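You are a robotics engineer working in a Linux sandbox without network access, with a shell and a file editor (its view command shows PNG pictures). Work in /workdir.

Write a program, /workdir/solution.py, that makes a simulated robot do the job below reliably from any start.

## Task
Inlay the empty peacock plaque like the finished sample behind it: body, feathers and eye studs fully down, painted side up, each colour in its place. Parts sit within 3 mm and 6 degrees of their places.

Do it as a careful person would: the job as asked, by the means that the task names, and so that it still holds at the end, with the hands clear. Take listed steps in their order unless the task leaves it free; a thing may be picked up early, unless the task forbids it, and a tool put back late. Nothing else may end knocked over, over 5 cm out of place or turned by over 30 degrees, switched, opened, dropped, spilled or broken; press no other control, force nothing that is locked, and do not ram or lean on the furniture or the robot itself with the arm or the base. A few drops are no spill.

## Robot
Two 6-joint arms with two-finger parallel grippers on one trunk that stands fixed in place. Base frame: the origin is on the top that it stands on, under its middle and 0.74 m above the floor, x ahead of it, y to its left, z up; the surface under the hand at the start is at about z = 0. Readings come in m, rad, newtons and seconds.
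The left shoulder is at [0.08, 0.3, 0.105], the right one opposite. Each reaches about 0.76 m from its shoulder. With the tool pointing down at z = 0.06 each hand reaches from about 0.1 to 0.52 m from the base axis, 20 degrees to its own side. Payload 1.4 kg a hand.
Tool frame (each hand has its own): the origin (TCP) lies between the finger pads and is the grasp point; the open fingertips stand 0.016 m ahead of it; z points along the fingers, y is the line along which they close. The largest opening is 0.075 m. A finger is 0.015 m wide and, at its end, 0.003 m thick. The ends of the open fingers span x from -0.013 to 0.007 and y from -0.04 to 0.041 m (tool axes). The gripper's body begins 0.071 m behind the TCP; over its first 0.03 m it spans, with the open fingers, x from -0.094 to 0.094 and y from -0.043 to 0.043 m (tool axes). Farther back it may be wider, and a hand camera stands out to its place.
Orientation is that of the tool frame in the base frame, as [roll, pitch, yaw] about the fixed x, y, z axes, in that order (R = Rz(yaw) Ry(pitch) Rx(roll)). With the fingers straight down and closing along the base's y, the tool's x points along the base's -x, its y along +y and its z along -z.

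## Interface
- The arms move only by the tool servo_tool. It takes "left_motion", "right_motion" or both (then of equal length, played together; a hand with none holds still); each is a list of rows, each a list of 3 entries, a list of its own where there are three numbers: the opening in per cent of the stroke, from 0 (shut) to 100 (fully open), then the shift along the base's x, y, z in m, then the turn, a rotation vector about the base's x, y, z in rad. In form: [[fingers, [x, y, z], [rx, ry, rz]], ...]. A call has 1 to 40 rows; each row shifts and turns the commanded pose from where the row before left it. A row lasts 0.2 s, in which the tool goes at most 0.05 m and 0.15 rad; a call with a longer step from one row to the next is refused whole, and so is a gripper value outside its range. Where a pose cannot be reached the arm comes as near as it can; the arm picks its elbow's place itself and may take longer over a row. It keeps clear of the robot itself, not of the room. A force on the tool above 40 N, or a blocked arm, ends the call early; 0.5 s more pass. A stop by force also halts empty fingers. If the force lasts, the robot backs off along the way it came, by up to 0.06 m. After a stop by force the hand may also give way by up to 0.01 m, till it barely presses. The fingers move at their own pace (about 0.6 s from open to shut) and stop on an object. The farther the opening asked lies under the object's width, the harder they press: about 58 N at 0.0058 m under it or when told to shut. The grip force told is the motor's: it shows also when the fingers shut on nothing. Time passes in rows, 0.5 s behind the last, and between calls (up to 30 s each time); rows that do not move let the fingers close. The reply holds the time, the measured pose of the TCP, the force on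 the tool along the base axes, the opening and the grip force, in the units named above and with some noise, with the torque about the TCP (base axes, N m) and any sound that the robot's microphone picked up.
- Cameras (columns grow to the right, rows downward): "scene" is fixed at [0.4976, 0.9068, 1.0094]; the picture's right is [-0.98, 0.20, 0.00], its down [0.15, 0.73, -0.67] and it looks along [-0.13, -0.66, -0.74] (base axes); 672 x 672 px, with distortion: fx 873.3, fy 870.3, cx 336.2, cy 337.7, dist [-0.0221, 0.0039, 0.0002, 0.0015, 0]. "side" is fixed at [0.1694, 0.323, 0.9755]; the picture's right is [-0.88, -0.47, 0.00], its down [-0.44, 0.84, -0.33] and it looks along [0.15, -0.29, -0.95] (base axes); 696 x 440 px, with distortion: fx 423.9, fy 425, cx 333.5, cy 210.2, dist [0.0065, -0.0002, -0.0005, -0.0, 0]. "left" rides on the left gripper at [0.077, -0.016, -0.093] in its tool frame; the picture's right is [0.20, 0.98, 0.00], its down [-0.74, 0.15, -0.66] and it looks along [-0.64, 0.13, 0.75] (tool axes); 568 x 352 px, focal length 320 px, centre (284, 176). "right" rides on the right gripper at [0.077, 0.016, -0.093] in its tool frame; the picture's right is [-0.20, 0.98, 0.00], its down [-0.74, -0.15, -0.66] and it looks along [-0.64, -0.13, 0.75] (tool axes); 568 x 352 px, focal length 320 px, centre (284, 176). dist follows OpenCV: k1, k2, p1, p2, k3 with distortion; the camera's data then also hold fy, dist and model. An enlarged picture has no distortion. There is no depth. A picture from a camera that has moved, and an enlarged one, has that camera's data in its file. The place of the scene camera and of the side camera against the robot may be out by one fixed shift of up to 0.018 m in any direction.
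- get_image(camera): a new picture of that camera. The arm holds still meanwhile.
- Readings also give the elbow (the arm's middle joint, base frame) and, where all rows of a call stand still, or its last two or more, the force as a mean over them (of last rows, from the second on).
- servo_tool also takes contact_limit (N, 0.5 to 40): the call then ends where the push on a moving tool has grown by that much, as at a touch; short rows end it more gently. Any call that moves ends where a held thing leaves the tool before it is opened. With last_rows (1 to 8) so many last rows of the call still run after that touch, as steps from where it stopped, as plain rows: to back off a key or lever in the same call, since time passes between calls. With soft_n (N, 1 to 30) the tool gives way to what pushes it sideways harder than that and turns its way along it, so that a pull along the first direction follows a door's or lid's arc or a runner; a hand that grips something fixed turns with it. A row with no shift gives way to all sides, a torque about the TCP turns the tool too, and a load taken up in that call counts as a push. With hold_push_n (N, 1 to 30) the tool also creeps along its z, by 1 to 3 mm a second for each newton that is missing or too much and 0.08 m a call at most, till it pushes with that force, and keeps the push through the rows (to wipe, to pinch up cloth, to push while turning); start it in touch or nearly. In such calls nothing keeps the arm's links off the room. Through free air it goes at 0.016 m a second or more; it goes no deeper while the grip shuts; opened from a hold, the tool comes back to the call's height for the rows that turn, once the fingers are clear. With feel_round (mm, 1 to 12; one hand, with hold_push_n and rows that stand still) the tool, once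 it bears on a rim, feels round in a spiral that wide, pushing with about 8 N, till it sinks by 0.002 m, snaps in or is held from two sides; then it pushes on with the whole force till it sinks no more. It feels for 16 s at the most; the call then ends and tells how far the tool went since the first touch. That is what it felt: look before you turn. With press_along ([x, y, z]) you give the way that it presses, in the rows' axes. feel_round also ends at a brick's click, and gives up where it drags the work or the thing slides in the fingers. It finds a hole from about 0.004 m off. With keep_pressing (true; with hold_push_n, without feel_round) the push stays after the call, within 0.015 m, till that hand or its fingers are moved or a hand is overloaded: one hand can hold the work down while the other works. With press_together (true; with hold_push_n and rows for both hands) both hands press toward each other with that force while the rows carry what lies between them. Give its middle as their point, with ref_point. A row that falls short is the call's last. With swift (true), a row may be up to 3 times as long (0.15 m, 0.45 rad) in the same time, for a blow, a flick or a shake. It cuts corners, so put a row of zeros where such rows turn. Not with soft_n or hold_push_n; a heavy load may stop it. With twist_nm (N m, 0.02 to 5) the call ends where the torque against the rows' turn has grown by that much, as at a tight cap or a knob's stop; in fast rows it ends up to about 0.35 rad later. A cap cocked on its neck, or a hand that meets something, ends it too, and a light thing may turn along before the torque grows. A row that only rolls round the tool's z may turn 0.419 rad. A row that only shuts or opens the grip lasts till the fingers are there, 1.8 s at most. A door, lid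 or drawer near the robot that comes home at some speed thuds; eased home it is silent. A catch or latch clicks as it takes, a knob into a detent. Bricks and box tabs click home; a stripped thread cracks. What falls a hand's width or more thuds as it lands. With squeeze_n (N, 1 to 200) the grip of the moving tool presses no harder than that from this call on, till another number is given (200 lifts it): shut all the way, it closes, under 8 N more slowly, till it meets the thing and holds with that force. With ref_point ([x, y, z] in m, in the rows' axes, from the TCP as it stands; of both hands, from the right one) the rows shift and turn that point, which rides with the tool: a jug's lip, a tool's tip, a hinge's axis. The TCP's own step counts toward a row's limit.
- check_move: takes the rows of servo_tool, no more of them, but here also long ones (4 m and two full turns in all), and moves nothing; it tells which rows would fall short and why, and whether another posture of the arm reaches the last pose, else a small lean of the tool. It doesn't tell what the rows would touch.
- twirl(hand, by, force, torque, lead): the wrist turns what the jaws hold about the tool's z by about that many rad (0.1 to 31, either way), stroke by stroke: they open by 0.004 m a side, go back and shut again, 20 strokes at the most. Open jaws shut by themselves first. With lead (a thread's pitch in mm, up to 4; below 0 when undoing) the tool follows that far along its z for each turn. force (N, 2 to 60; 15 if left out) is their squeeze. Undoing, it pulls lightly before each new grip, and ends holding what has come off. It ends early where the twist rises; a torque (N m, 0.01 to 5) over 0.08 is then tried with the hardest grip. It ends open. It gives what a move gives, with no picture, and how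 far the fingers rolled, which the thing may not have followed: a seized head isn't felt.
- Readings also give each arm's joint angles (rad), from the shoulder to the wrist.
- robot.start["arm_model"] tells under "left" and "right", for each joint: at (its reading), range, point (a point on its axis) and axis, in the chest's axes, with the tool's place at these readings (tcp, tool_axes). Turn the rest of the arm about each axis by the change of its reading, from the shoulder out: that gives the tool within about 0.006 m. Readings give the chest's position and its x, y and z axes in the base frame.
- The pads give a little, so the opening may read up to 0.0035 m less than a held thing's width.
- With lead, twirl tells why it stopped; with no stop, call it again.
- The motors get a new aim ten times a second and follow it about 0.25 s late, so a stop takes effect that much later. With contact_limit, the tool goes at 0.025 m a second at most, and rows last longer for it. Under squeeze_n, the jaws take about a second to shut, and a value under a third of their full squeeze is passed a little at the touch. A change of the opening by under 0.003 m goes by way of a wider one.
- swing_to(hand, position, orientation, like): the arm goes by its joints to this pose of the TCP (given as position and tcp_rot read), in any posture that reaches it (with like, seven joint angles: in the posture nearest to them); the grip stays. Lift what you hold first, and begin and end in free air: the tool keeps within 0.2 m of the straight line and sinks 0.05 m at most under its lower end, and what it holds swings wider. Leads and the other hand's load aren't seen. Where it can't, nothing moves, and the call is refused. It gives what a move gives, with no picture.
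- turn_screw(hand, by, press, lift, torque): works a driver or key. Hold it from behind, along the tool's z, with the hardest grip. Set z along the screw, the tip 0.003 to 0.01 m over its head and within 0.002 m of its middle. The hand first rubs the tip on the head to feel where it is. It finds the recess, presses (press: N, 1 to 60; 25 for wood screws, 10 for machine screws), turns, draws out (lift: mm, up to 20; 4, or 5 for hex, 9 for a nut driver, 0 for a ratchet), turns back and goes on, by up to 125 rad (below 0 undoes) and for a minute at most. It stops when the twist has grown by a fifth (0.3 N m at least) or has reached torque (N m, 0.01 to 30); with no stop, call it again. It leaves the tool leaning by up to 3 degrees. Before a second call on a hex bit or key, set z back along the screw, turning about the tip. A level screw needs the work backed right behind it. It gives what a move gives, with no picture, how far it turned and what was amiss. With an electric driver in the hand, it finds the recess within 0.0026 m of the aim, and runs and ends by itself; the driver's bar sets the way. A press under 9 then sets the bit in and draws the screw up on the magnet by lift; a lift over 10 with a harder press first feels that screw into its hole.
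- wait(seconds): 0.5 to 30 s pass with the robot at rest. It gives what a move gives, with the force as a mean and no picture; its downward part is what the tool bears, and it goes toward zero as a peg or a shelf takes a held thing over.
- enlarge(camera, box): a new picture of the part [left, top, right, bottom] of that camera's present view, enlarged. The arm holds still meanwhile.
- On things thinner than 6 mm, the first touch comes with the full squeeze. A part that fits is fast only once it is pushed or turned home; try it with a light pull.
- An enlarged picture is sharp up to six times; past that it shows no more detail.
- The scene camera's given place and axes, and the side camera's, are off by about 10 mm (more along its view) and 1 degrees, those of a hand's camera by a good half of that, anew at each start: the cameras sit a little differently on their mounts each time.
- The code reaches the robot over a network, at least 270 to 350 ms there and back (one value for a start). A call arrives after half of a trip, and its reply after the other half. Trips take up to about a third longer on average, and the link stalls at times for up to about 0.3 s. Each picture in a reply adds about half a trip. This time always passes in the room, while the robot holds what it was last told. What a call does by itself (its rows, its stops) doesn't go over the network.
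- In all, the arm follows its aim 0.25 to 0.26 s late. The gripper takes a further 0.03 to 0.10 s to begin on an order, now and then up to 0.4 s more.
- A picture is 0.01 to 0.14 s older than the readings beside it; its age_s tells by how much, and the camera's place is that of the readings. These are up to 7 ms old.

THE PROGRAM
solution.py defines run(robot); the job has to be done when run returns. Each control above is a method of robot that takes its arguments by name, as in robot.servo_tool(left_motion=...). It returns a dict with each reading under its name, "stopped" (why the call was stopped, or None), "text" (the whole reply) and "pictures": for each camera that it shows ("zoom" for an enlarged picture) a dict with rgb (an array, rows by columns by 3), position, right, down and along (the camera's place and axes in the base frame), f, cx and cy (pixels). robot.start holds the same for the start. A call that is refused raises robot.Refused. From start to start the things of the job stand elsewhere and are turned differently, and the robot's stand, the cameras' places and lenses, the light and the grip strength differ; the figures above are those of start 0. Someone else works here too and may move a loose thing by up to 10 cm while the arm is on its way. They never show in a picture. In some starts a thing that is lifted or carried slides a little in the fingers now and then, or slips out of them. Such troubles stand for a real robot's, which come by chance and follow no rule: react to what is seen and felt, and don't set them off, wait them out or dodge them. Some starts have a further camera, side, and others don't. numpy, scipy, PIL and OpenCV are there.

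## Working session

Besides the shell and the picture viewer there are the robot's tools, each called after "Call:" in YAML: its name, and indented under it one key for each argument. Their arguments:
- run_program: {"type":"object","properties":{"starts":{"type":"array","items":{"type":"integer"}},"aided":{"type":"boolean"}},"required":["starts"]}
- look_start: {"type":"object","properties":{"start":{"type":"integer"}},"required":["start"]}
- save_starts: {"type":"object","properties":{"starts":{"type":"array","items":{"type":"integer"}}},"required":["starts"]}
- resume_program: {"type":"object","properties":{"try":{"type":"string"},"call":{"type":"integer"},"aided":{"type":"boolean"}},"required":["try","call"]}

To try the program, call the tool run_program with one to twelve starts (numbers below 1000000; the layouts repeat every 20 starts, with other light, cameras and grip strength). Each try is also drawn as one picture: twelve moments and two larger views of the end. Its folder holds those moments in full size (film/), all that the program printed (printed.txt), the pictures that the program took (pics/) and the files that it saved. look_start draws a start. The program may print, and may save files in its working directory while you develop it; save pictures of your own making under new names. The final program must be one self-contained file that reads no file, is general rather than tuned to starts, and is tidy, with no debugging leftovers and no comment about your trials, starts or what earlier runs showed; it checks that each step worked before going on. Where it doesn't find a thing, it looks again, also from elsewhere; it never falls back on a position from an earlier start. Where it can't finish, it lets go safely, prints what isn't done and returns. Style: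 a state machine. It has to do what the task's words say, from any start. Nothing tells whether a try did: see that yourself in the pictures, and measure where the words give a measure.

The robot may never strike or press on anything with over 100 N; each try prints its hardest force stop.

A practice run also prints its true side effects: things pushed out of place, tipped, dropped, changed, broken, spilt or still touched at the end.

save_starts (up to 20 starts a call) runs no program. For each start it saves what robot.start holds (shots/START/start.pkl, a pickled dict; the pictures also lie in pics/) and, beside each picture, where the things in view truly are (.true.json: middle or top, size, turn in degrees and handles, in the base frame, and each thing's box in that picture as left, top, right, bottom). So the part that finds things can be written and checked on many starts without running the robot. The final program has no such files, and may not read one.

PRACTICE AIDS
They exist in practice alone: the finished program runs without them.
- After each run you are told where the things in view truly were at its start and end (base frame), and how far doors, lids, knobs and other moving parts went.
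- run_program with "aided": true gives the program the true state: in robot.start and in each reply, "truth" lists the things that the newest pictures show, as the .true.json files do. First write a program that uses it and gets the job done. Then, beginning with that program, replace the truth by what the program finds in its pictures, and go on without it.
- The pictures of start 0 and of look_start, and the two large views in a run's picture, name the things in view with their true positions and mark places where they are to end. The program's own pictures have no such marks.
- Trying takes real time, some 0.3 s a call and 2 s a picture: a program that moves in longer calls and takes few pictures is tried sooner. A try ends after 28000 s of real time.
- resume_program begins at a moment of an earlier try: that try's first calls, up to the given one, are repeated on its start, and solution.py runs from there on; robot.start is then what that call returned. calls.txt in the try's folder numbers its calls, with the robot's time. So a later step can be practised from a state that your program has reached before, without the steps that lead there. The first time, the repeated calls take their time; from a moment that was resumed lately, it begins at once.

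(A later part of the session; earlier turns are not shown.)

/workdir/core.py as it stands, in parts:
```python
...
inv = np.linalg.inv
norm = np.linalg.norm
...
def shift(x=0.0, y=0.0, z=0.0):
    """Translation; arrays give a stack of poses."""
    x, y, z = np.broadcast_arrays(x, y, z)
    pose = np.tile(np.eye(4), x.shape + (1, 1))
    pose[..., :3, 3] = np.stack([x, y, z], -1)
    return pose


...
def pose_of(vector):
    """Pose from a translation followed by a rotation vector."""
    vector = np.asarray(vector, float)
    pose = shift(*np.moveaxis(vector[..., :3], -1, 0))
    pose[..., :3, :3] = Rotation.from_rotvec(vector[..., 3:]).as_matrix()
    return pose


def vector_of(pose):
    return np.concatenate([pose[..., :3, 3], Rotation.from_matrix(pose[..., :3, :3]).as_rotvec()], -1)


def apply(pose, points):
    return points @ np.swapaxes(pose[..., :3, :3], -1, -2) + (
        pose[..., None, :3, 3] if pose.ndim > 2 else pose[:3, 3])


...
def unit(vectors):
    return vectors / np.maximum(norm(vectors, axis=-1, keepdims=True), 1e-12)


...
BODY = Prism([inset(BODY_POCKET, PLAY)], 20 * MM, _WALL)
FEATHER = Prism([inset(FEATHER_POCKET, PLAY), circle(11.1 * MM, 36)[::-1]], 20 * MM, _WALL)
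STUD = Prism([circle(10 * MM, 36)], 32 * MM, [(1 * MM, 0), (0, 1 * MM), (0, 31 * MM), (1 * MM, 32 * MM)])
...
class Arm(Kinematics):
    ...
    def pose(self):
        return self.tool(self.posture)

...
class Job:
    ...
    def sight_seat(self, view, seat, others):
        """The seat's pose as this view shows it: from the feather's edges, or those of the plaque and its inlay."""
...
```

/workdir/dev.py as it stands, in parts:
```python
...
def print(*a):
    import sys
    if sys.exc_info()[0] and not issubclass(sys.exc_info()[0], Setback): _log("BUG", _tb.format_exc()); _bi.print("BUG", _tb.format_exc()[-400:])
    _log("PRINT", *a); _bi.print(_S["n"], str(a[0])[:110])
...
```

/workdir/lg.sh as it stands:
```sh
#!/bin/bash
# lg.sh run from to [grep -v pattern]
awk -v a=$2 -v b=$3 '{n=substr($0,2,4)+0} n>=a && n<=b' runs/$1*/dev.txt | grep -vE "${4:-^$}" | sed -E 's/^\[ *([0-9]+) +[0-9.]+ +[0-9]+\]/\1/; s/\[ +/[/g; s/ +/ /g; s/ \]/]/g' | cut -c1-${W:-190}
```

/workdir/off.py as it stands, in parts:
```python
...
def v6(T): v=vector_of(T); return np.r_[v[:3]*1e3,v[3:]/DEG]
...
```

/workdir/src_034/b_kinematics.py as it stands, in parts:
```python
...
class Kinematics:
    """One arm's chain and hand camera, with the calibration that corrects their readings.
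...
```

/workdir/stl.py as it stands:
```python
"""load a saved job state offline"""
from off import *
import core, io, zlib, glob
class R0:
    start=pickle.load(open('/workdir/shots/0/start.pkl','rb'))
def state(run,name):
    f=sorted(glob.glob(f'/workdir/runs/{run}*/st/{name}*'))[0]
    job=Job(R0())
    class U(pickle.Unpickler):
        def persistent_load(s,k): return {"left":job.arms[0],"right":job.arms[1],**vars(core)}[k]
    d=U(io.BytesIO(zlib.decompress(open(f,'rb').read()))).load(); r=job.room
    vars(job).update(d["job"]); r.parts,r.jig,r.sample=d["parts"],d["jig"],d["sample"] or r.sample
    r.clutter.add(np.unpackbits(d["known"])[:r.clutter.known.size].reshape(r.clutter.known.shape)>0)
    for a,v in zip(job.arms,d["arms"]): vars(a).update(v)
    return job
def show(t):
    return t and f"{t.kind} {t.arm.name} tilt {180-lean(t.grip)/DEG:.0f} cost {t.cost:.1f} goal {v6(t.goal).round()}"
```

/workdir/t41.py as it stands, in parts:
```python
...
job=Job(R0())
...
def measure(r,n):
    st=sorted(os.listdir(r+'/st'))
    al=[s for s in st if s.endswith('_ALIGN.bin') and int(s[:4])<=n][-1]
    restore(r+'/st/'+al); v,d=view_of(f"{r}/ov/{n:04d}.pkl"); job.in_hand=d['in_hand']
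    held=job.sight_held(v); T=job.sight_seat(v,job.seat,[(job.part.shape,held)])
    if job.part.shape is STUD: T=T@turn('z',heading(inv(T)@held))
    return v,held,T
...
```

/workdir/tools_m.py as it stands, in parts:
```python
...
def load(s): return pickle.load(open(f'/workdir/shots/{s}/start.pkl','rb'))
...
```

View /workdir/viz/g357e.png

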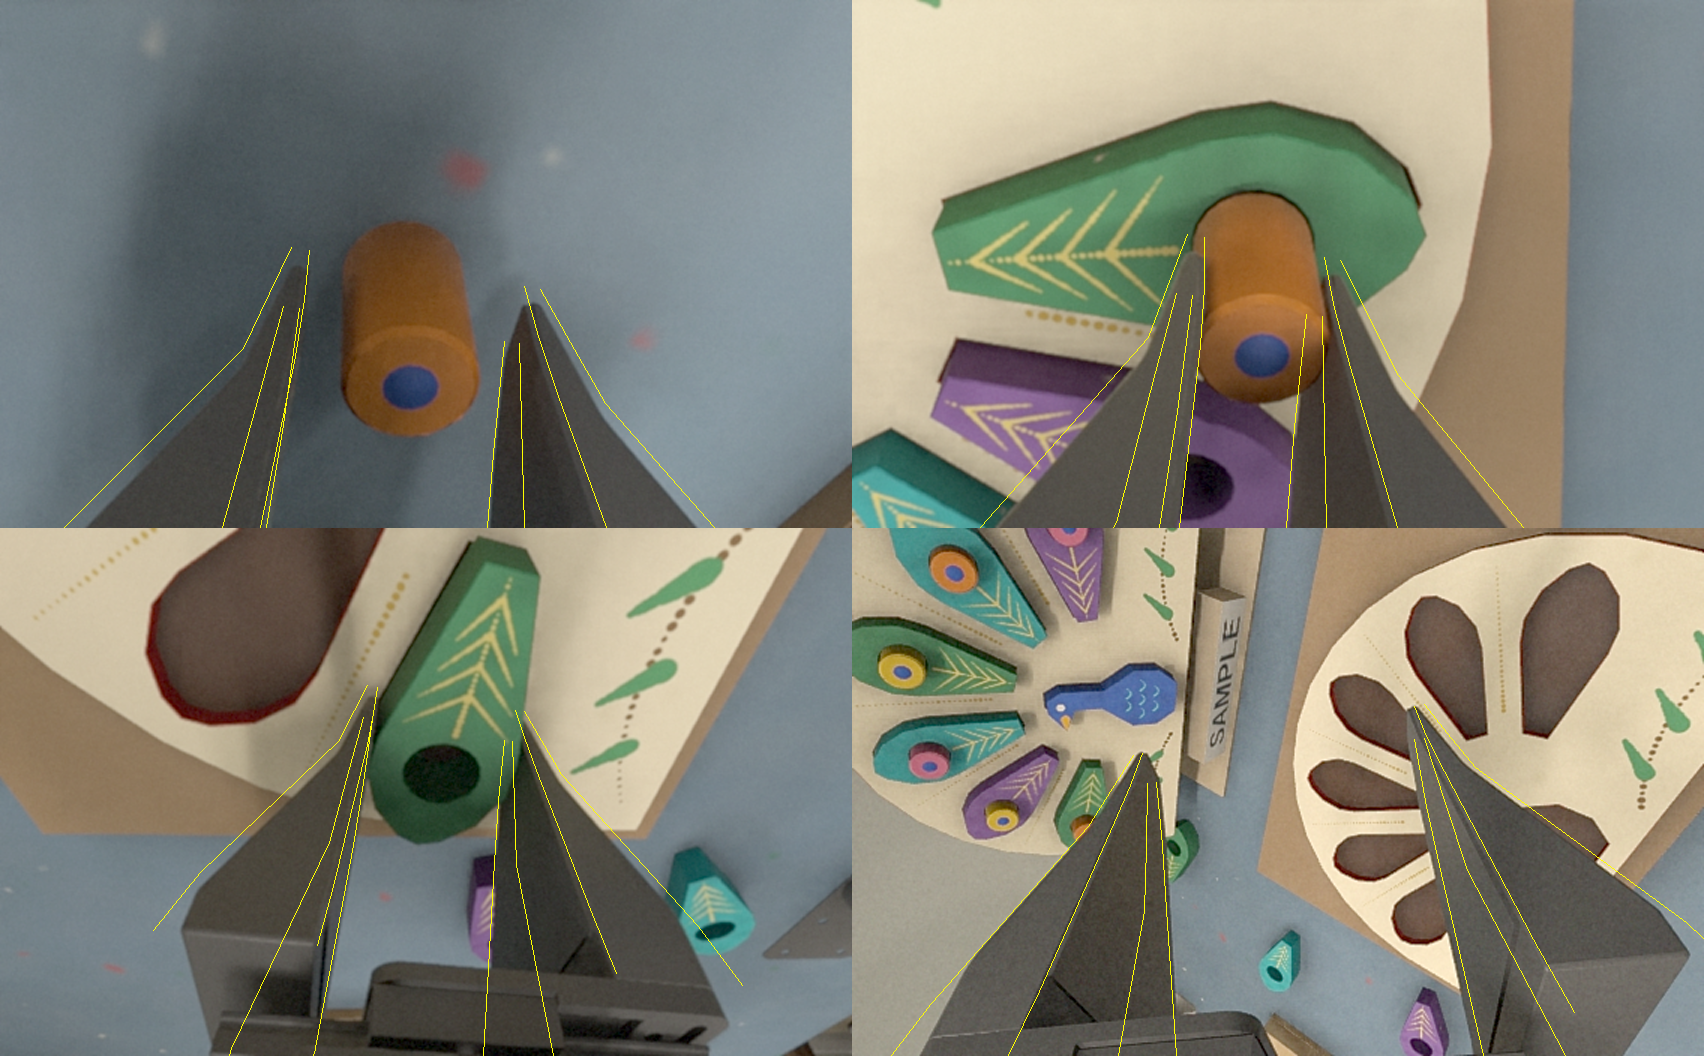

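```bash
cd /workdir && cat > t43.py <<'EOF'
from t41 import *
r='runs/036_start357'
d=pickle.load(open(r+'/ov/0202.pkl','rb')); print([ {k:v for k,v in t.items() if k!='box'} for t in d['truth']][:5])
state=None
for l in open(r+'/dev.txt'):
    m=re.match(r'\[ *(\d+) ',l)
    if not m: continue
    n=int(m[1])
    if 'STATE' in l: state=l.split('STATE')[1].split()[0]
    if ' look ' in l and state=='ALIGN':
        d=pickle.load(open(f'{r}/ov/{n:04d}.pkl','rb'))
        if n%3: continue
        v,held,T=measure(r,n); sh=job.part.shape
        mid=lambda P,s: apply(P,np.r_[(s.corners.max(0)+s.corners.min(0))/2])
        names={id(STUD):'eye stud',id(FEATHER):'tail feather',id(BODY):'peacock body'}
        tr=[(t['name'] if 'name' in t else t.get('what'),np.array(t.get('middle',t.get('top'))),t) for t in d['truth']]
        me=mid(held,sh); c=[p for nm,p,t in tr if nm==names[id(sh)]]
        if not c: continue
        tp=min(c,key=lambda p:norm(p-me))
        if sh is STUD:
            ref=mid(job.seat.host.part.pose@shift(0,0,0),FEATHER); Tf=v and job.sight_seat(v,job.seat,[(sh,held)]); ref=mid(Tf,FEATHER)
            c=[p for nm,p,t in tr if nm=='tail feather']; tref=min(c,key=lambda p:norm(p-ref))
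        else:
            c=[p for nm,p,t in tr if nm=='empty peacock plaque']
            if not c: continue
            tref=c[0]; P=T@inv(job.seat.place); ref=apply(P,np.array([0.047,0,-0.008]))
        e=((me-ref)-(tp-tref))*1e3; u=unit(v.eye-me)
        print(n,job.part.paint,v.arm.side,'est-true',e,'ray',u,'along %.1f'%(e@u),'abs',(me-tp)*1e3)
EOF
python3 t43.py 2>&1 | cut -c1-420
```

```text
[{'name': 'peacock body', 'centre': [0.31, 0.079, 0.03], 'size': [0.044, 0.089, 0.02], 'yaw': -90.0, 'tilt': 0, 'foot_top_z': [0.02, 0.04]}, {'name': 'tail feather', 'centre': [0.595, 0.3, 0.01], 'size': [0.041, 0.087, 0.02], 'yaw': 174.0, 'tilt': 0, 'foot_top_z': [0.0, 0.02]}, {'name': 'eye stud', 'centre': [0.472, -0.246, 0.016], 'size': [0.02, 0.02, 0.032], 'yaw': -116.0, 'tilt': 0, 'foot_top_z': [0.0, 0.032]}, {'
Traceback (most recent call last):
  File "/workdir/t43.py", line 19, in <module>
    tp=min(c,key=lambda p:norm(p-me))
  File "/workdir/t43.py", line 19, in <lambda>
    tp=min(c,key=lambda p:norm(p-me))
                               ~^~~
TypeError: unsupported operand type(s) for -: 'NoneType' and 'float'
```

```bash
cd /workdir && sed -i "s/np.array(t.get('middle',t.get('top')))/np.array(t['centre'])/; s/^d=pickle.load(open(r+'\/ov\/0202.*//; s/'abs',(me-tp)\*1e3)/'abs',(me-tp)*1e3,'ref',(ref-tref)*1e3)/" t43.py && python3 t43.py 2>&1 | cut -c1-220
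```

```text
87 blue -1 est-true [-0.17 -0.48 -0.09] ray [-0.8   0.1   0.59] along 0.0 abs [ 0.38 -2.4   0.1 ] ref [ 0.55 -1.92  0.2 ]
141 teal 1 est-true [-0.08 -0.57  0.04] ray [-0.53  0.34  0.77] along -0.1 abs [ 1.76 -0.45  1.08] ref [1.84 0.12 1.04]
180 green 1 est-true [ 1.01 -0.37  0.88] ray [ 0.08 -0.52  0.85] along 1.0 abs [-1.32 -1.83 -0.04] ref [-2.33 -1.45 -0.92]
219 green 1 est-true [ 1.13 -1.59  2.08] ray [ 0.13 -0.6   0.79] along 2.7 abs [-0.91 -2.45  1.15] ref [-2.04 -0.86 -0.93]
228 green 1 est-true [ 0.94  0.81 -0.29] ray [ 0.14 -0.62  0.77] along -0.6 abs [-2.13 -0.33 -1.28] ref [-3.07 -1.14 -0.99]
231 green 1 est-true [ 0.87 -0.24  1.59] ray [ 0.1  -0.58  0.81] along 1.5 abs [-1.09 -1.02  0.68] ref [-1.96 -0.77 -0.91]
234 green 1 est-true [ 1.21 -0.61  1.25] ray [ 0.12 -0.6   0.79] along 1.5 abs [-1.7  -1.94  0.62] ref [-2.91 -1.33 -0.63]
273 green 1 est-true [ 0.73 -0.81  0.66] ray [ 0.11 -0.54  0.84] along 1.1 abs [-2.09 -2.32 -0.11] ref [-2.81 -1.51 -0.77]
288 green 1 est-true [ 0.38 -1.17  2.73] ray [ 0.07 -0.64  0.77] along 2.9 abs [-1.82 -2.65  1.74] ref [-2.2  -1.48 -0.99]
312 green 1 est-true [ 0.81 -0.96  1.41] ray [ 0.06 -0.71  0.7 ] along 1.7 abs [-1.33 -0.84  0.04] ref [-2.13  0.12 -1.37]
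336 green 1 est-true [-0.1   0.32  0.74] ray [ 0.08 -0.76  0.64] along 0.2 abs [-3.05  0.78 -0.31] ref [-2.95  0.46 -1.06]
378 green 1 est-true [ 0.59 -0.39  0.15] ray [ 0.11 -0.52  0.85] along 0.4 abs [-1.14 -1.52 -0.51] ref [-1.74 -1.13 -0.66]
414 green 1 est-true [ 0.72 -1.46  1.65] ray [ 0.09 -0.71  0.7 ] along 2.3 abs [-2.51 -1.39  0.56] ref [-3.24  0.08 -1.09]
432 green 1 est-true [0.02 0.82 0.39] ray [ 0.08 -0.74  0.66] along -0.3 abs [-3.04  0.85 -0.64] ref [-3.06  0.03 -1.04]
471 green 1 est-true [ 0.85 -0.57  0.96] ray [ 0.13 -0.56  0.82] along 1.2 abs [-2.21 -1.96  0.14] ref [-3.06 -1.4  -0.82]
498 purple 1 est-true [ 0.43 -0.63 -1.42] ray [0.28 0.53 0.8 ] along -1.3 abs [ 1.39 -0.96 -1.32] ref [ 0.96 -0.33  0.1 ]
678 orange 1 est-true [ 0.52 -0.38 -0.11] ray [-0.55  0.08  0.83] along -0.4 abs [ 0.28  0.44 -0.94] ref [-0.24  0.81 -0.82]
681 orange 1 est-true [ 0.02  0.5  -0.09] ray [-0.54  0.07  0.84] along -0.1 abs [-0.46  0.95 -0.48] ref [-0.48  0.44 -0.39]
702 orange 1 est-true [ 0.28 -0.27 -0.09] ray [-0.53  0.07  0.84] along -0.2 abs [-0.2   0.1  -0.52] ref [-0.47  0.38 -0.43]
711 orange 1 est-true [ 1.07  0.05 -0.73] ray [-0.53  0.07  0.84] along -1.2 abs [ 0.45  0.61 -1.41] ref [-0.62  0.56 -0.67]
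747 orange 1 est-true [ 0.4  -0.29  0.22] ray [-0.54  0.08  0.84] along -0.1 abs [-0.14  0.37 -0.38] ref [-0.54  0.66 -0.59]
807 yellow 1 est-true [ 0.12  0.42 -0.04] ray [-0.53  0.1   0.85] along -0.1 abs [-0.42  1.2  -0.4 ] ref [-0.54  0.78 -0.36]
825 yellow 1 est-true [0.22 0.03 0.35] ray [-0.53  0.1   0.84] along 0.2 abs [-0.38  1.01 -0.06] ref [-0.6   0.97 -0.4 ]
837 yellow 1 est-true [ 0.55  0.16 -0.36] ray [-0.53  0.09  0.84] along -0.6 abs [-0.27  1.66 -0.42] ref [-0.82  1.5  -0.06]
```

```bash
cd /workdir && W=170 ./lg.sh 036 699 722 "det |sight_seat" | head -60; python3 - <<'EOF'
import pickle
for n in (678,681,692,700,702,711,716,747,752,761):
    d=pickle.load(open(f'/workdir/runs/036_start357/ov/{n:04d}.pkl','rb'))
    print(n,[(t['name'][:4],t['centre'],t['tilt'],t['foot_top_z']) for t in d['truth'] if abs(t['centre'][0]-.335)<.015 and abs(t['centre'][1]-.185)<.02])
EOF
```

```text
699 servo l 8 g0 [0.1 0.3 4.2] [0.3 -0. 0.2] -> [334. 191.6 74.5] F [-0.6 -0.3 0.1] gap 18.7 rel [0.5 -0.8 24.5 -0.3 0.2 -0.1] tips 16.6 
699 STATE ALIGN 
700 look l x1.9 q [-22. 15. 9. -24. 0. -4.]
700 fit rated orange [333. 193.3 42.1 0.1 -0.5 141.] moved [-0.1 0. 0.1 -0.1 0.1 -0.] s0.95 n37
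701 servo l 8 g0 [-0.5 -0.1 1.5] [-0.2 0.3 0.2] -> [333. 191.6 76.2] F [0.3 -0.9 0.1] gap 18.7 rel [0.7 0.3 26.2 0.1 -0.2 -0.] tips 16.5 
702 look l x1.8 q [-22. 15. 9. -24. -0. -4.]
702 fit rated orange [331.7 193.2 43.5 0.6 -0. 141.1] moved [-0.1 -0. -0.1 0. 0. -0.] s0.97 n38
703 servo l 8 g0 [0.4 -0.6 -0.1] [-0.1 0.1 0.1] -> [333.3 191.1 77.6] F [-2.1 0.9 -0.8] gap 18.7 rel [0.2 0.3 27.5 0.1 0.2 0.] tips 16.6 
703 STATE INSERT 
704 servo l 5 g0 [0.1 -0.1 -7.5] [0.2 0.1 -0.] -> [334.3 190.7 71.4] F [3.8 -1.1 1.2] gap 18.7 rel [-0.9 -0.2 21.3 -0. 0.3 -0.] tips 16.6 
705 servo l 7 g0 [-0.9 0.3 -7.3] [0.2 0.3 0.] -> [334.2 190.4 70.9] F [0.7 -0.8 5.7] gap 18.7 rel [-1.2 0.1 20.8 -0.1 0.5 -0.] tips 16.6 
706 servo l 36 g0 [0.1 -0. 3.1] [0. 0.4 -0.] -> [332. 190. 71.] F [-1.9 0.2 3.3] gap 18.7 rel [0.5 1.9 20.9 0.1 0.1 0.2] tips 16.6 
707 servo l 35 g0 [0.1 -0. 0.1] [-0. -0. -0.] -> [331.5 190.5 71.] F [-0.7 0.2 2.8] gap 18.7 rel [1.4 1.9 20.9 0.2 -0.2 -0.] tips 16.6 
708 servo l 2 g0 [-1.1 -0.8 5.] [-0.3 -0.3 -0.] -> [331.7 191.4 71.6] F [4.3 -1.7 1.6] gap 18.7 rel [1.8 1. 21.5 0.2 -0.2 0.2] tips 16.6 
709 servo l 8 g0 [1.7 -0.4 4.5] [0.1 -0.3 -0.2] -> [332.1 189.4 75.9] F [0. 0.9 -0.1] gap 18.7 rel [0.2 2.2 25.8 -0.2 -0.1 -0.2] tips 16.6 
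710 servo l 8 g0 [1. 1.3 0.2] [-0.1 0. 0.2] -> [333.7 189.9 74.3] F [-1.3 -0.1 -0.4] gap 18.7 rel [-0.6 0.8 24.2 -0.1 -0.2 0.] tips 16.6 
710 STATE ALIGN 
711 look l x1.9 q [-23. 16. 9. -24. -0. -4.]
711 fit rated orange [332.3 191.8 41.6 1. -0.4 141.3] moved [0.2 -0.1 0.2 -0.2 -0.2 -0.] s1.00 n38
712 servo l 8 g0 [-0.5 1.2 1.4] [-0.4 -0.3 0.2] -> [333.1 191.2 77.5] F [-1.5 -0.1 -0.5] gap 18.7 rel [0.2 0.2 27.8 0.1 0.2 -0.2] tips 16.4 
713 servo l 8 g0 [0.1 -0. -1.4] [0.2 0.1 0.1] -> [332.4 192. 74.5] F [-0.5 0.3 -0.9] gap 18.7 rel [1.4 -0. 24.8 0.1 -0.1 -0.] tips 16.4 
714 servo l 8 g0 [0.5 -0.5 0.7] [0. -0.1 0.] -> [333.9 191.5 76.2] F [-1.2 -0.4 0.5] gap 18.7 rel [-0.3 -0.6 26.5 0.1 0.2 0.1] tips 16.4 
715 servo l 8 g0 [-0.4 -0.2 -0.3] [0.1 0.1 -0.] -> [332.9 191. 75.8] F [0.4 -0.1 -0.5] gap 18.7 rel [0.4 0.3 26.1 -0.1 -0.2 0.1] tips 16.4 
716 look l x1.8 q [-22. 15. 9. -24. -0. -4.]
716 fit rated orange [331.5 192.9 43.4 0.6 0. 141.5] moved [-0. 0.1 -0. 0.1 0.1 -0.] s0.95 n36
717 servo l 8 g0 [0.4 0.5 0.1] [-0.1 -0.1 0.1] -> [334.1 191.2 75.4] F [0.1 -0.3 0.] gap 18.7 rel [-0.8 -0.2 25.5 -0. 0.2 -0.] tips 16.4 
718 servo l 8 g0 [-0.7 0.2 0.4] [0.1 0.2 0.] -> [333.9 191.8 74.8] F [0.9 -0.7 -0.2] gap 18.7 rel [-0.1 -0.5 24.9 0.1 -0.1 0.] tips 16.4 
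718 STATE INSERT 
719 servo l 4 g0 [-0.7 -0.3 -4.9] [-0. -0.1 -0.] -> [332.8 191.7 72.2] F [1.6 -0.9 1.] gap 18.7 rel [0.7 0.3 22.3 0.1 -0.1 0.] tips 16.4 
720 servo l 7 g0 [0.4 -0.2 -8.3] [-0. -0.2 -0.] -> [333.4 191.8 71.] F [5.3 -0.7 5.6] gap 18.7 rel [-0.1 -0.3 21.1 -0.1 0.5 0.2] tips 16.4 
721 servo l 36 g0 [-1.3 0.5 4.5] [0.3 0.8 0.] -> [331.1 192.7 71.2] F [-3. -0.4 1.3] gap 18.7 rel [2.8 0.7 21.3 0.3 -0.5 0.2] tips 16.4 
722 servo l 35 g0 [0.2 -0.1 0.2] [-0. -0. -0.] -> [332.3 191.5 68.3] F [-1.6 0.6 0.1] gap 18.7 rel [0.8 0.8 18.4 0.3 0. -0.] tips 16.4 
678 [('tail', [0.334, 0.178, 0.03], 0, [0.02, 0.04]), ('eye ', [0.336, 0.191, 0.068], 1, [0.052, 0.084])]
681 [('tail', [0.334, 0.178, 0.03], 0, [0.02, 0.04]), ('eye ', [0.334, 0.19, 0.06], 0, [0.044, 0.076])]
692 [('tail', [0.334, 0.18, 0.03], 0, [0.02, 0.04]), ('eye ', [0.334, 0.189, 0.061], 0, [0.045, 0.077])]
700 [('tail', [0.333, 0.18, 0.03], 0, [0.02, 0.04]), ('eye ', [0.333, 0.192, 0.059], 0, [0.043, 0.075])]
702 [('tail', [0.333, 0.18, 0.03], 0, [0.02, 0.04]), ('eye ', [0.332, 0.193, 0.06], 0, [0.044, 0.077])]
711 [('tail', [0.333, 0.18, 0.03], 0, [0.02, 0.04]), ('eye ', [0.332, 0.191, 0.059], 1, [0.042, 0.075])]
716 [('tail', [0.333, 0.18, 0.03], 0, [0.02, 0.04]), ('eye ', [0.332, 0.192, 0.06], 0, [0.044, 0.076])]
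747 [('tail', [0.333, 0.179, 0.03], 0, [0.02, 0.04]), ('eye ', [0.337, 0.19, 0.067], 1, [0.051, 0.083])]
752 [('tail', [0.333, 0.179, 0.03], 0, [0.02, 0.04]), ('eye ', [0.333, 0.191, 0.061], 0, [0.045, 0.077])]
761 [('tail', [0.334, 0.179, 0.03], 0, [0.02, 0.04]), ('eye ', [0.336, 0.191, 0.036], 0, [0.02, 0.052])]
```

```bash
cd /workdir && grep -n "told_mount" src/*.py; sed -n '/^class Arm/,/def follow/p' solution.py; sed -n '/    def look(self/,/^$/p' solution.py; ls runs/036_start357/pics | head; cat runs/036_start357/pics/000_left.json 2>/dev/null; cat start0/pics/000_left.json
```

```text
src/b_kinematics.py:23:        self.told_mount = np.array([[0.2030 * side, -0.7386, -0.6428, 0.0774],
src/b_kinematics.py:26:        self.told_mount = pose_of(vector_of(self.told_mount))
src/b_kinematics.py:28:        self.mount = self.told_mount
src/c_vision.py:42:        self.reading = arm.joints(pose_of(vector_of(told)) @ inv(arm.told_mount))
src/d_finding.py:108:            arm.offsets, arm.mount = own[:6], arm.told_mount @ pose_of(own[6:])
src/e_room.py:35:    camera = [*apply(arm.told_mount, np.array([0, 0, -0.011])), 0.022]
src/g_planning.py:89:        self.cameras = tools[keep] @ arm.told_mount
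src/g_planning.py:93:            local = apply(inv(arm.told_mount), rings[1:].reshape(-1, 3))
class Arm(Kinematics):
    """One arm with its gripper and camera. Every move starts from the latest readings.

    The joints are springs with friction. A dying shake at the end of a move frees them, so that
    the tool comes to rest close to its command; a command beyond an obstacle presses gently.
    """

    def __init__(self, robot, name, side):
        super().__init__(side)
        self.robot, self.name = robot, name
        self.white, self.calibrated = np.ones(3), False
        self.parked = PARKED * [side, 1, 1, 1, 1, 1]
        self.opening = STROKE
        self.lead = np.zeros(6)     # of the command over the tool, since the tool last stood free
        self.refused = []           # postures that the arm could not take
        self.failed = []            # postures from which a part did not end up down in its seat
        self.partner = None
        self.note(robot.start)

    def note(self, reply):
        self.told = shift(*reply[f"{self.name}_position"])
        self.told[:3, :3] = Rotation.from_euler("xyz", reply[f"{self.name}_tcp_rot"]).as_matrix()
        self.gap = reply[f"{self.name}_finger_gap"]

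    @property
    def posture(self):
        return self.joints(self.told) + self.offsets

    @property
    def pose(self):
        return self.tool(self.posture)

    def balls(self):
        links = self.links(self.posture)
        return np.vstack([link_balls(links), placed(links[-1], hand_balls(self, self.gap))[::2]])

    def rows(self, path, reach, twist):
        """Rows that lead from the present pose along a path of postures, no longer than given."""
        poses = np.concatenate([self.told[None], self.tool(path - self.offsets)])
        steps = vector_of(inv(poses[:-1]) @ poses[1:])
        lengths = np.maximum(norm(steps[:, :3], axis=1) / reach, norm(steps[:, 3:], axis=1) / twist)
        marks = np.concatenate([[0], np.cumsum(lengths + 1e-9)])
        stops = np.interp(np.linspace(0, marks[-1], math.ceil(marks[-1]) + 1), marks, np.arange(len(marks)))
        index = np.minimum(np.int32(stops), len(steps) - 1)
        stops = poses[index] @ pose_of(steps[index] * (stops - index)[:, None])
        return self.detour(np.cumsum(change(stops[:-1], stops[1:]), 0))

    def detour(self, offsets):
        """Rows through the given shifts and turns from the commanded pose, in base axes."""
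        steps = np.diff(offsets, axis=0, prepend=np.zeros((1, 6)))
        return [[100 * self.opening / STROKE, step[:3].tolist(), step[3:].tolist()] for step in steps]

    def still(self, count):
        return self.detour(np.zeros((count, 6)))

    def lift(self, height, pace=3 * MM):
        """Rows that raise the command, or lower it."""
        return self.detour(np.linspace(0, [0, 0, height, 0, 0, 0], 1 + math.ceil(abs(height) / pace))[1:])

    def bearing(self, pose, overtravel):
        """Rows that bring the tool to the pose and have it press straight down there, by so much overtravel."""
        offset = change(self.pose, pose) + overtravel * self.give(self.posture) - self.lead
        return self.detour(np.linspace(0, offset, 2 + int(norm(offset[:3]) / (3 * MM)))[1:])

    def servo(self, rows, **options):
        for first in range(0, len(rows), 40):
            batch, before = rows[first:first + 40], self.told
            try:
                reply = self.robot.servo_tool(**{f"{self.name}_motion": batch}, **options)
            except self.robot.Refused as refusal:
                raise Setback(f"the {self.name} arm refused a move: {refusal}") from refusal
            self.note(reply)
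            self.lead += np.sum([move + spin for _, move, spin in batch], 0) - change(before, self.told)
            if reply["stopped"]:
                raise Setback(f"the {self.name} arm was stopped: {reply['stopped']}")
            if any("out of reach" in key for key in reply):
                raise Unreachable(f"the {self.name} arm fell short of a pose")

    def follow(self, path, pace=0.04, then=None):
    def look(self, points=None):
        """Take a picture; given points, enlarge the part of it around them."""
        if points is None:
            picture = self.robot.get_image(camera=self.name)["pictures"][self.name]
        else:
            local = apply(inv(self.pose @ self.mount), points)
            pixels = local[:, :2] / np.maximum(local[:, 2:], 0.02) * FOCAL + PICTURE / 2
            half = PICTURE / 2 * np.clip((np.ptp(pixels, axis=0) / PICTURE).max(), 0.25, 0.95)
            middle = np.clip((pixels.min(0) + pixels.max(0)) / 2, half, PICTURE - half)
            box = [round(value) for value in (*(middle - half), *(middle + half))]
            picture = self.robot.enlarge(camera=self.name, box=box)["pictures"]["zoom"]
        view = View(self, picture, self.gap)
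        if not self.calibrated:     # a first white balance; the dark fingers overstate the cast a little
            self.white = (GREY / np.median(view.tints(cv2.erode(view.finger_mask(), np.ones((41, 41)))), 0)) ** 0.8
        view.robot = np.vstack([self.partner.balls(), link_balls(self.links(self.posture))[:6]])
        return view

000_left.json
000_left.png
000_right.json
000_right.png
000_scene.json
000_scene.png
000_side.json
000_side.png
005_left.json
005_left.png
{"position": [0.3173, 0.2792, 0.2092], "right": [-0.2038, 0.979, -0.0024], "down": [0.7475, 0.1572, 0.6455], "along": [0.6323, 0.1298, -0.7638], "f": 320.1, "cx": 284.0, "cy": 176.0, "age_s": 0.023}{"position": [0.3207, 0.2807, 0.1987], "right": [-0.2039, 0.979, -0.0036], "down": [0.7465, 0.1578, 0.6464], "along": [0.6333, 0.1292, -0.763], "f": 320.1, "cx": 284.0, "cy": 176.0, "age_s": 0.045}
```

Call:
save_starts:
  starts: [357,334,353,354]

```text
shots/357: start.pkl, pics/000_scene.true.json, pics/000_right.true.json, pics/000_left.true.json, pics/000_side.true.json
shots/334: start.pkl, pics/000_scene.true.json, pics/000_right.true.json, pics/000_left.true.json, pics/000_side.true.json
shots/353: start.pkl, pics/000_scene.true.json, pics/000_right.true.json, pics/000_left.true.json, pics/000_side.true.json
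shots/354: start.pkl, pics/000_scene.true.json, pics/000_right.true.json, pics/000_left.true.json, pics/000_side.true.json
```

```bash
cd /workdir && sed -n 1,60p src/b_kinematics.py; cat > t44.py <<'EOF'
from ds import *
from scipy.spatial.transform import Rotation
for f in sorted(glob.glob('shots/*/start.pkl'),key=lambda f:int(f.split('/')[1])):
    s=pickle.load(open(f,'rb')); out=[]
    for name,side in (('left',1),('right',-1)):
        T=shift(*s[name+'_position']); T[:3,:3]=Rotation.from_euler('xyz',s[name+'_tcp_rot']).as_matrix()
        p=s['pictures'][name]; C=shift(*p['position']); C[:3,:3]=np.c_[p['right'],p['down'],p['along']]
        M=inv(T)@pose_of(vector_of(C)); K=Kinematics(side).told_mount
        out+=[(M[:3,3]-K[:3,3])*1e3, v6(inv(K)@M)[3:], p['f']]
    print(f.split('/')[1],*out)
EOF
python3 t44.py
```

```text
# ----------------------------------------------------------------------------- kinematics

STROKE = 75 * MM
JOINT_LOW = np.array([-2.58, -1.53, -1.08, -3.1, -1.53, -2.05])
JOINT_HIGH = np.array([2.58, 2.05, 1.48, -0.035, 1.53, 2.05])
STIFFNESS = np.array([80, 80, 80, 20, 20, 10])     # of the joints, in N m per radian
UPPER_ARM, FOREARM, WRIST_DROP = 0.264, (0.245, 0.06), 0.074
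WRIST_TO_TCP = shift(0.044, 0, 0.1663)
POINTING_DOWN = turn("y", math.pi)


class Kinematics:
    """One arm's chain and hand camera, with the calibration that corrects their readings.

    Joints are counted from the posture with the upper arm upright and the tool pointing down.
    """

    def __init__(self, side):
        self.side = side
        self.foot = np.array([0.06, 0.3 * side, 0.105])
        self.told_mount = np.array([[0.2030 * side, -0.7386, -0.6428, 0.0774],
                                    [0.9792, 0.1531 * side, 0.1333 * side, -0.016 * side],
                                    [0.0, -0.6565, 0.7543, -0.0931], [0, 0, 0, 1]])
        self.told_mount = pose_of(vector_of(self.told_mount))
        self.offsets = np.zeros(6)
        self.mount = self.told_mount

    def links(self, joints):
        """Frames of the shoulder, the elbow, the wrist's two bends and the tool."""
        q = np.moveaxis(np.asarray(joints, float), -1, 0)
        shoulder = shift(*self.foot) @ turn("z", q[0]) @ shift(0.02) @ turn("y", q[1])
        elbow = shoulder @ shift(0, 0, UPPER_ARM) @ turn("y", q[2])
        pitch = elbow @ shift(FOREARM[0], 0, FOREARM[1]) @ turn("y", q[3])
        swing = pitch @ shift(0, 0, -WRIST_DROP) @ turn("x", q[4])
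        return shoulder, elbow, pitch, swing, swing @ turn("z", q[5]) @ POINTING_DOWN @ WRIST_TO_TCP

    def tool(self, joints):
        return self.links(joints)[-1]

    def joints(self, tool):
        """Elbow-up joint angles for tool poses; NaN where the arm is too short."""
        wrist = tool @ inv(WRIST_TO_TCP)
        x, y, z = np.moveaxis(wrist[..., :3, 3] - self.foot, -1, 0)
        bearing = np.arctan2(y, x)
        local = turn("z", -bearing) @ wrist
        swing = np.arcsin(np.clip(local[..., 1, 2], -1, 1))
        pitch = np.arctan2(-local[..., 0, 2], -local[..., 2, 2])
        out = np.hypot(x, y) - 0.02 + WRIST_DROP * np.sin(pitch)
        up = z + WRIST_DROP * np.cos(pitch)
        forearm = math.hypot(*FOREARM)
        cosine = (out ** 2 + up ** 2 - UPPER_ARM ** 2 - forearm ** 2) / (2 * UPPER_ARM * forearm)
        bend = np.arccos(np.where(np.abs(cosine) <= 1, cosine, np.nan))
        shoulder = np.arctan2(out, up) - np.arctan2(forearm * np.sin(bend), UPPER_ARM + forearm * np.cos(bend))
        elbow = bend - math.atan2(*FOREARM)
        rest = turn("x", -swing) @ turn("y", -pitch) @ local @ POINTING_DOWN
        roll = np.arctan2(rest[..., 1, 0], rest[..., 0, 0])
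        return np.stack([bearing, shoulder, elbow, pitch - shoulder - elbow, swing, roll], -1)

0 [ 0.21 -0.07  0.01] [ 0.03  0.03 -0.08] 320.1 [-0.13  0.29 -0.18] [ 0.01  0.02 -0.11] 320.1
1 [-0.01  0.53 -0.09] [0.   0.06 0.05] 320.1 [-0.07 -0.31 -0.3 ] [0.04 0.06 0.11] 320.1
2 [ 0.22  0.65 -0.34] [-0.08 -0.04  0.  ] 320.1 [-0.25  0.02  0.13] [-0.07 -0.06  0.02] 320.1
3 [-0.82  0.51 -0.53] [0.05 0.02 0.01] 320.1 [ 0.55 -0.06  0.  ] [ 0.07 -0.05 -0.02] 320.1
4 [-0.48  0.14 -0.06] [-0.04  0.1   0.06] 320.1 [ 0.16 -0.22  0.1 ] [ 0.04  0.07 -0.  ] 320.1
5 [-0.59  0.53  0.1 ] [-0.04  0.03 -0.  ] 320.1 [ 0.18 -0.32 -0.01] [-0.03  0.04 -0.11] 320.1
6 [ 1.01 -0.19 -0.2 ] [-0.    0.01  0.01] 320.1 [-0.37  0.54  0.01] [-0.02 -0.03  0.  ] 320.1
7 [0.4  0.93 0.13] [-0.09  0.03 -0.09] 320.1 [-0.14 -0.25 -0.16] [-0.06  0.03 -0.07] 320.1
8 [-0.89 -0.14 -0.25] [-0.03  0.1   0.06] 320.1 [ 0.34 -0.22  0.05] [0.   0.01 0.1 ] 320.1
9 [-0.43  0.79 -0.36] [-0.07 -0.03 -0.02] 320.1 [ 0.11 -0.29  0.01] [-0.08  0.06  0.02] 320.1
10 [-0.61 -0.47 -0.19] [-0.   -0.   -0.02] 320.1 [ 0.45 -0.    0.33] [-0.02 -0.05  0.01] 320.1
11 [0.09 0.96 0.1 ] [-0.09 -0.05 -0.08] 320.1 [0.25 0.01 0.39] [-0.1   0.04 -0.02] 320.1
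12 [ 0.43 -0.79 -0.08] [ 0.03 -0.07  0.03] 320.1 [0.3  0.26 0.25] [-0.05  0.   -0.02] 320.1
13 [-0.31 -1.03 -0.25] [ 0.02 -0.02  0.03] 320.1 [ 0.22  0.03 -0.17] [0.14 0.06 0.06] 320.1
14 [ 0.11 -1.48 -0.11] [ 0.1   0.   -0.01] 320.1 [0.44 0.16 0.45] [ 0.06 -0.07  0.02] 320.1
15 [ 0.31 -0.69  0.19] [ 0.01 -0.07  0.02] 320.1 [-0.07  0.35  0.11] [ 0.06 -0.06 -0.05] 320.1
16 [ 0.65  0.11 -0.17] [0.05 0.02 0.01] 320.1 [-0.25  0.2   0.15] [ 0.07  0.03 -0.01] 320.1
17 [-0.49 -0.17 -0.34] [0.01 0.01 0.01] 320.1 [ 0.16 -0.22  0.12] [ 0.07 -0.03 -0.04] 320.1
18 [ 0.29 -0.48 -0.11] [-0.03  0.   -0.04] 320.1 [-0.06  0.36  0.24] [-0.01  0.03  0.01] 320.1
19 [ 1.01  0.6  -0.1 ] [0.02 0.06 0.02] 320.1 [-0.29  0.18  0.12] [0.03 0.1  0.07] 320.1
137 [ 0.97 -0.44  0.13] [ 0.01 -0.01  0.05] 320.1 [-0.27  0.57  0.37] [-0.03 -0.03  0.05] 320.1
200 [-0.18  0.65 -0.18] [ 0.06  0.03 -0.05] 320.1 [-0.13 -0.02 -0.28] [ 0.11 -0.02 -0.08] 320.1
201 [ 0.99 -0.27  0.23] [-0.03  0.09 -0.1 ] 320.1 [-0.51  0.66  0.19] [0.02 0.03 0.02] 320.1
202 [-0.39 -0.35 -0.08] [-0.03 -0.06  0.03] 320.1 [ 0.15 -0.17  0.11] [ 0.05 -0.03  0.06] 320.1
203 [-0.04 -0.59 -0.16] [0.02 0.03 0.01] 320.1 [ 0.34 -0.05  0.12] [0.01 0.04 0.02] 320.1
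204 [-2.1  -0.36  2.59] [ 0.03 -0.09  0.05] 320.1 [0.34 0.36 0.26] [-0.09 -0.04  0.02] 320.1
205 [-0.67 -0.3   0.29] [-0.05 -0.03 -0.11] 320.1 [0.34 0.24 0.2 ] [-0.07  0.01 -0.12] 320.1
206 [-0.4   0.31 -0.05] [-0.02  0.13 -0.02] 320.1 [0.22 0.04 0.17] [-0.04  0.06 -0.03] 320.1
207 [ 0.35 -0.9  -0.08] [-0.08  0.07  0.06] 320.1 [ 0.17  0.45 -0.13] [ 0.05 -0.   -0.02] 320.1
208 [-0.47  0.73 -0.39] [-0.01 -0.06  0.  ] 320.1 [ 0.04 -0.32  0.14] [ 0.04 -0.06  0.02] 320.1
209 [0.96 0.69 0.06] [ 0.01 -0.07 -0.03] 320.1 [-0.58  0.11 -0.23] [ 0.08 -0.03 -0.04] 320.1
210 [ 0.91  0.41 -0.07] [-0.    0.1   0.06] 320.1 [-0.43  0.3  -0.09] [0.04 0.09 0.  ] 320.1
211 [ 0.51 -0.82 -0.05] [ 0.1  -0.09 -0.04] 320.1 [-0.05  0.7   0.42] [-0.01 -0.08 -0.02] 320.1
212 [ 0.11  1.04 -0.2 ] [0.05 0.14 0.05] 320.1 [-0.09 -0.23 -0.07] [0.07 0.13 0.01] 320.1
213 [ 0.68 -0.4  -0.3 ] [-0.02 -0.1   0.03] 320.1 [ 0.12 -0.07 -0.09] [-0.03 -0.05  0.07] 320.1
214 [ 0.82  0.22 -0.11] [-0.04 -0.   -0.07] 320.1 [-0.44  0.35 -0.04] [-0.02 -0.03 -0.05] 320.1
215 [-0.29  0.81 -0.02] [-0.1  -0.03  0.14] 320.1 [-0.06 -0.65  0.11] [-0.02  0.03  0.13] 320.1
216 [-0.27 -0.97 -0.47] [-0.01  0.07 -0.11] 320.1 [0.05 0.3  0.04] [ 0.    0.08 -0.06] 320.1
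217 [ 0.39  0.36 -0.36] [-0.01  0.01  0.03] 320.1 [-0.26 -0.02  0.06] [-0.11 -0.03  0.07] 320.1
218 [ 0.92 -0.69 -0.05] [0.02 0.03 0.  ] 320.1 [2.2  0.76 1.92] [-0.02  0.07 -0.04] 320.1
219 [ 0.69 -0.87 -0.15] [-0.   -0.04  0.01] 320.1 [0.21 0.38 0.16] [ 0.06 -0.03  0.04] 320.1
220 [-0.68  0.23 -0.11] [ 0.05 -0.02 -0.01] 320.1 [ 0.17 -0.12 -0.18] [ 0.09 -0.02  0.02] 320.1
221 [ 0.89 -0.27 -0.17] [-0.08  0.14  0.01] 320.1 [-0.39  0.09  0.29] [-0.01  0.16  0.08] 320.1
222 [ 0.01 -0.94 -0.04] [0.04 0.11 0.01] 320.1 [0.24 0.51 0.22] [ 0.05  0.02 -0.07] 320.1
223 [-0.16  0.22 -0.07] [-0.1   0.1   0.03] 320.1 [-0.93 -0.18  2.82] [-0.06  0.05  0.06] 320.1
224 [1.2  0.35 1.44] [-0.05  0.   -0.05] 320.1 [ 0.13 -0.15  0.37] [-0.06 -0.03 -0.04] 320.1
225 [-0.58  0.53 -0.09] [-0.04  0.04  0.01] 320.1 [ 0.26 -0.34  0.2 ] [-0.04  0.08  0.02] 320.1
226 [-0.76 -0.32 -0.18] [-0.04 -0.03  0.  ] 320.1 [ 0.43  0.04 -0.12] [-0.09 -0.02  0.02] 320.1
227 [-0.5  -0.47  0.03] [ 0.   -0.16 -0.08] 320.1 [ 0.28 -0.32 -0.25] [-0.03 -0.17 -0.11] 320.1
228 [-0.59 -0.54 -0.07] [-0.08  0.04  0.07] 320.1 [ 0.36 -0.11 -0.15] [-0.02  0.04  0.04] 320.1
229 [-0.43 -0.41 -0.35] [ 0.07 -0.    0.02] 320.1 [0.41 0.3  0.05] [ 0.06  0.01 -0.03] 320.1
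230 [-0.49 -0.58  0.09] [-0.04 -0.15  0.05] 320.1 [0.26 0.11 0.21] [-0.08 -0.06  0.05] 320.1
231 [-2.67  1.08  3.91] [ 0.11 -0.1   0.04] 320.1 [-0.14 -0.1   0.01] [-0.01 -0.11  0.  ] 320.1
232 [-1.16 -0.18 -0.3 ] [ 0.01 -0.05 -0.06] 320.1 [0.11 0.06 0.09] [-0.03  0.   -0.15] 320.1
233 [-0.51 -0.52  0.09] [-0.07 -0.04  0.02] 320.1 [0.41 0.03 0.21] [-0.05  0.02  0.04] 320.1
234 [-0.68  0.72 -0.23] [ 0.04  0.02 -0.04] 320.1 [ 0.25 -0.44  0.23] [ 0.01  0.03 -0.02] 320.1
235 [-0.51  0.02  0.18] [-0.03 -0.    0.02] 320.1 [ 0.34 -0.15  0.04] [ 0.09 -0.03  0.01] 320.1
236 [-0.28 -0.58 -0.3 ] [ 0.03  0.03 -0.11] 320.1 [ 0.04 -0.41  0.74] [ 0.09  0.02 -0.06] 320.1
237 [ 0.98  0.55 -0.09] [-0.    0.    0.07] 320.1 [-0.55  0.07 -0.13] [0.04 0.02 0.14] 320.1
238 [ 0.92 -0.4  -0.35] [ 0.04  0.   -0.04] 320.1 [ 0.17  0.2  -0.11] [ 0.08  0.08 -0.08] 320.1
334 [ 0.72 -0.47 -0.31] [ 0.04  0.01 -0.03] 320.1 [-0.23  0.28  0.12] [ 0.03  0.06 -0.03] 320.1
353 [ 0.58 -0.13 -0.05] [-0.05 -0.01  0.04] 320.1 [-0.18  0.33  0.03] [0.07 0.06 0.05] 320.1
354 [-0.59  0.72  0.27] [ 0.03 -0.02 -0.12] 320.1 [ 0.07 -0.52  0.04] [-0.07 -0.01 -0.15] 320.1
357 [ 2.86 -1.65  2.29] [-0.07  0.05 -0.06] 320.1 [ 0.16  0.46 -0.19] [-0.07  0.05 -0.02] 320.1
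```

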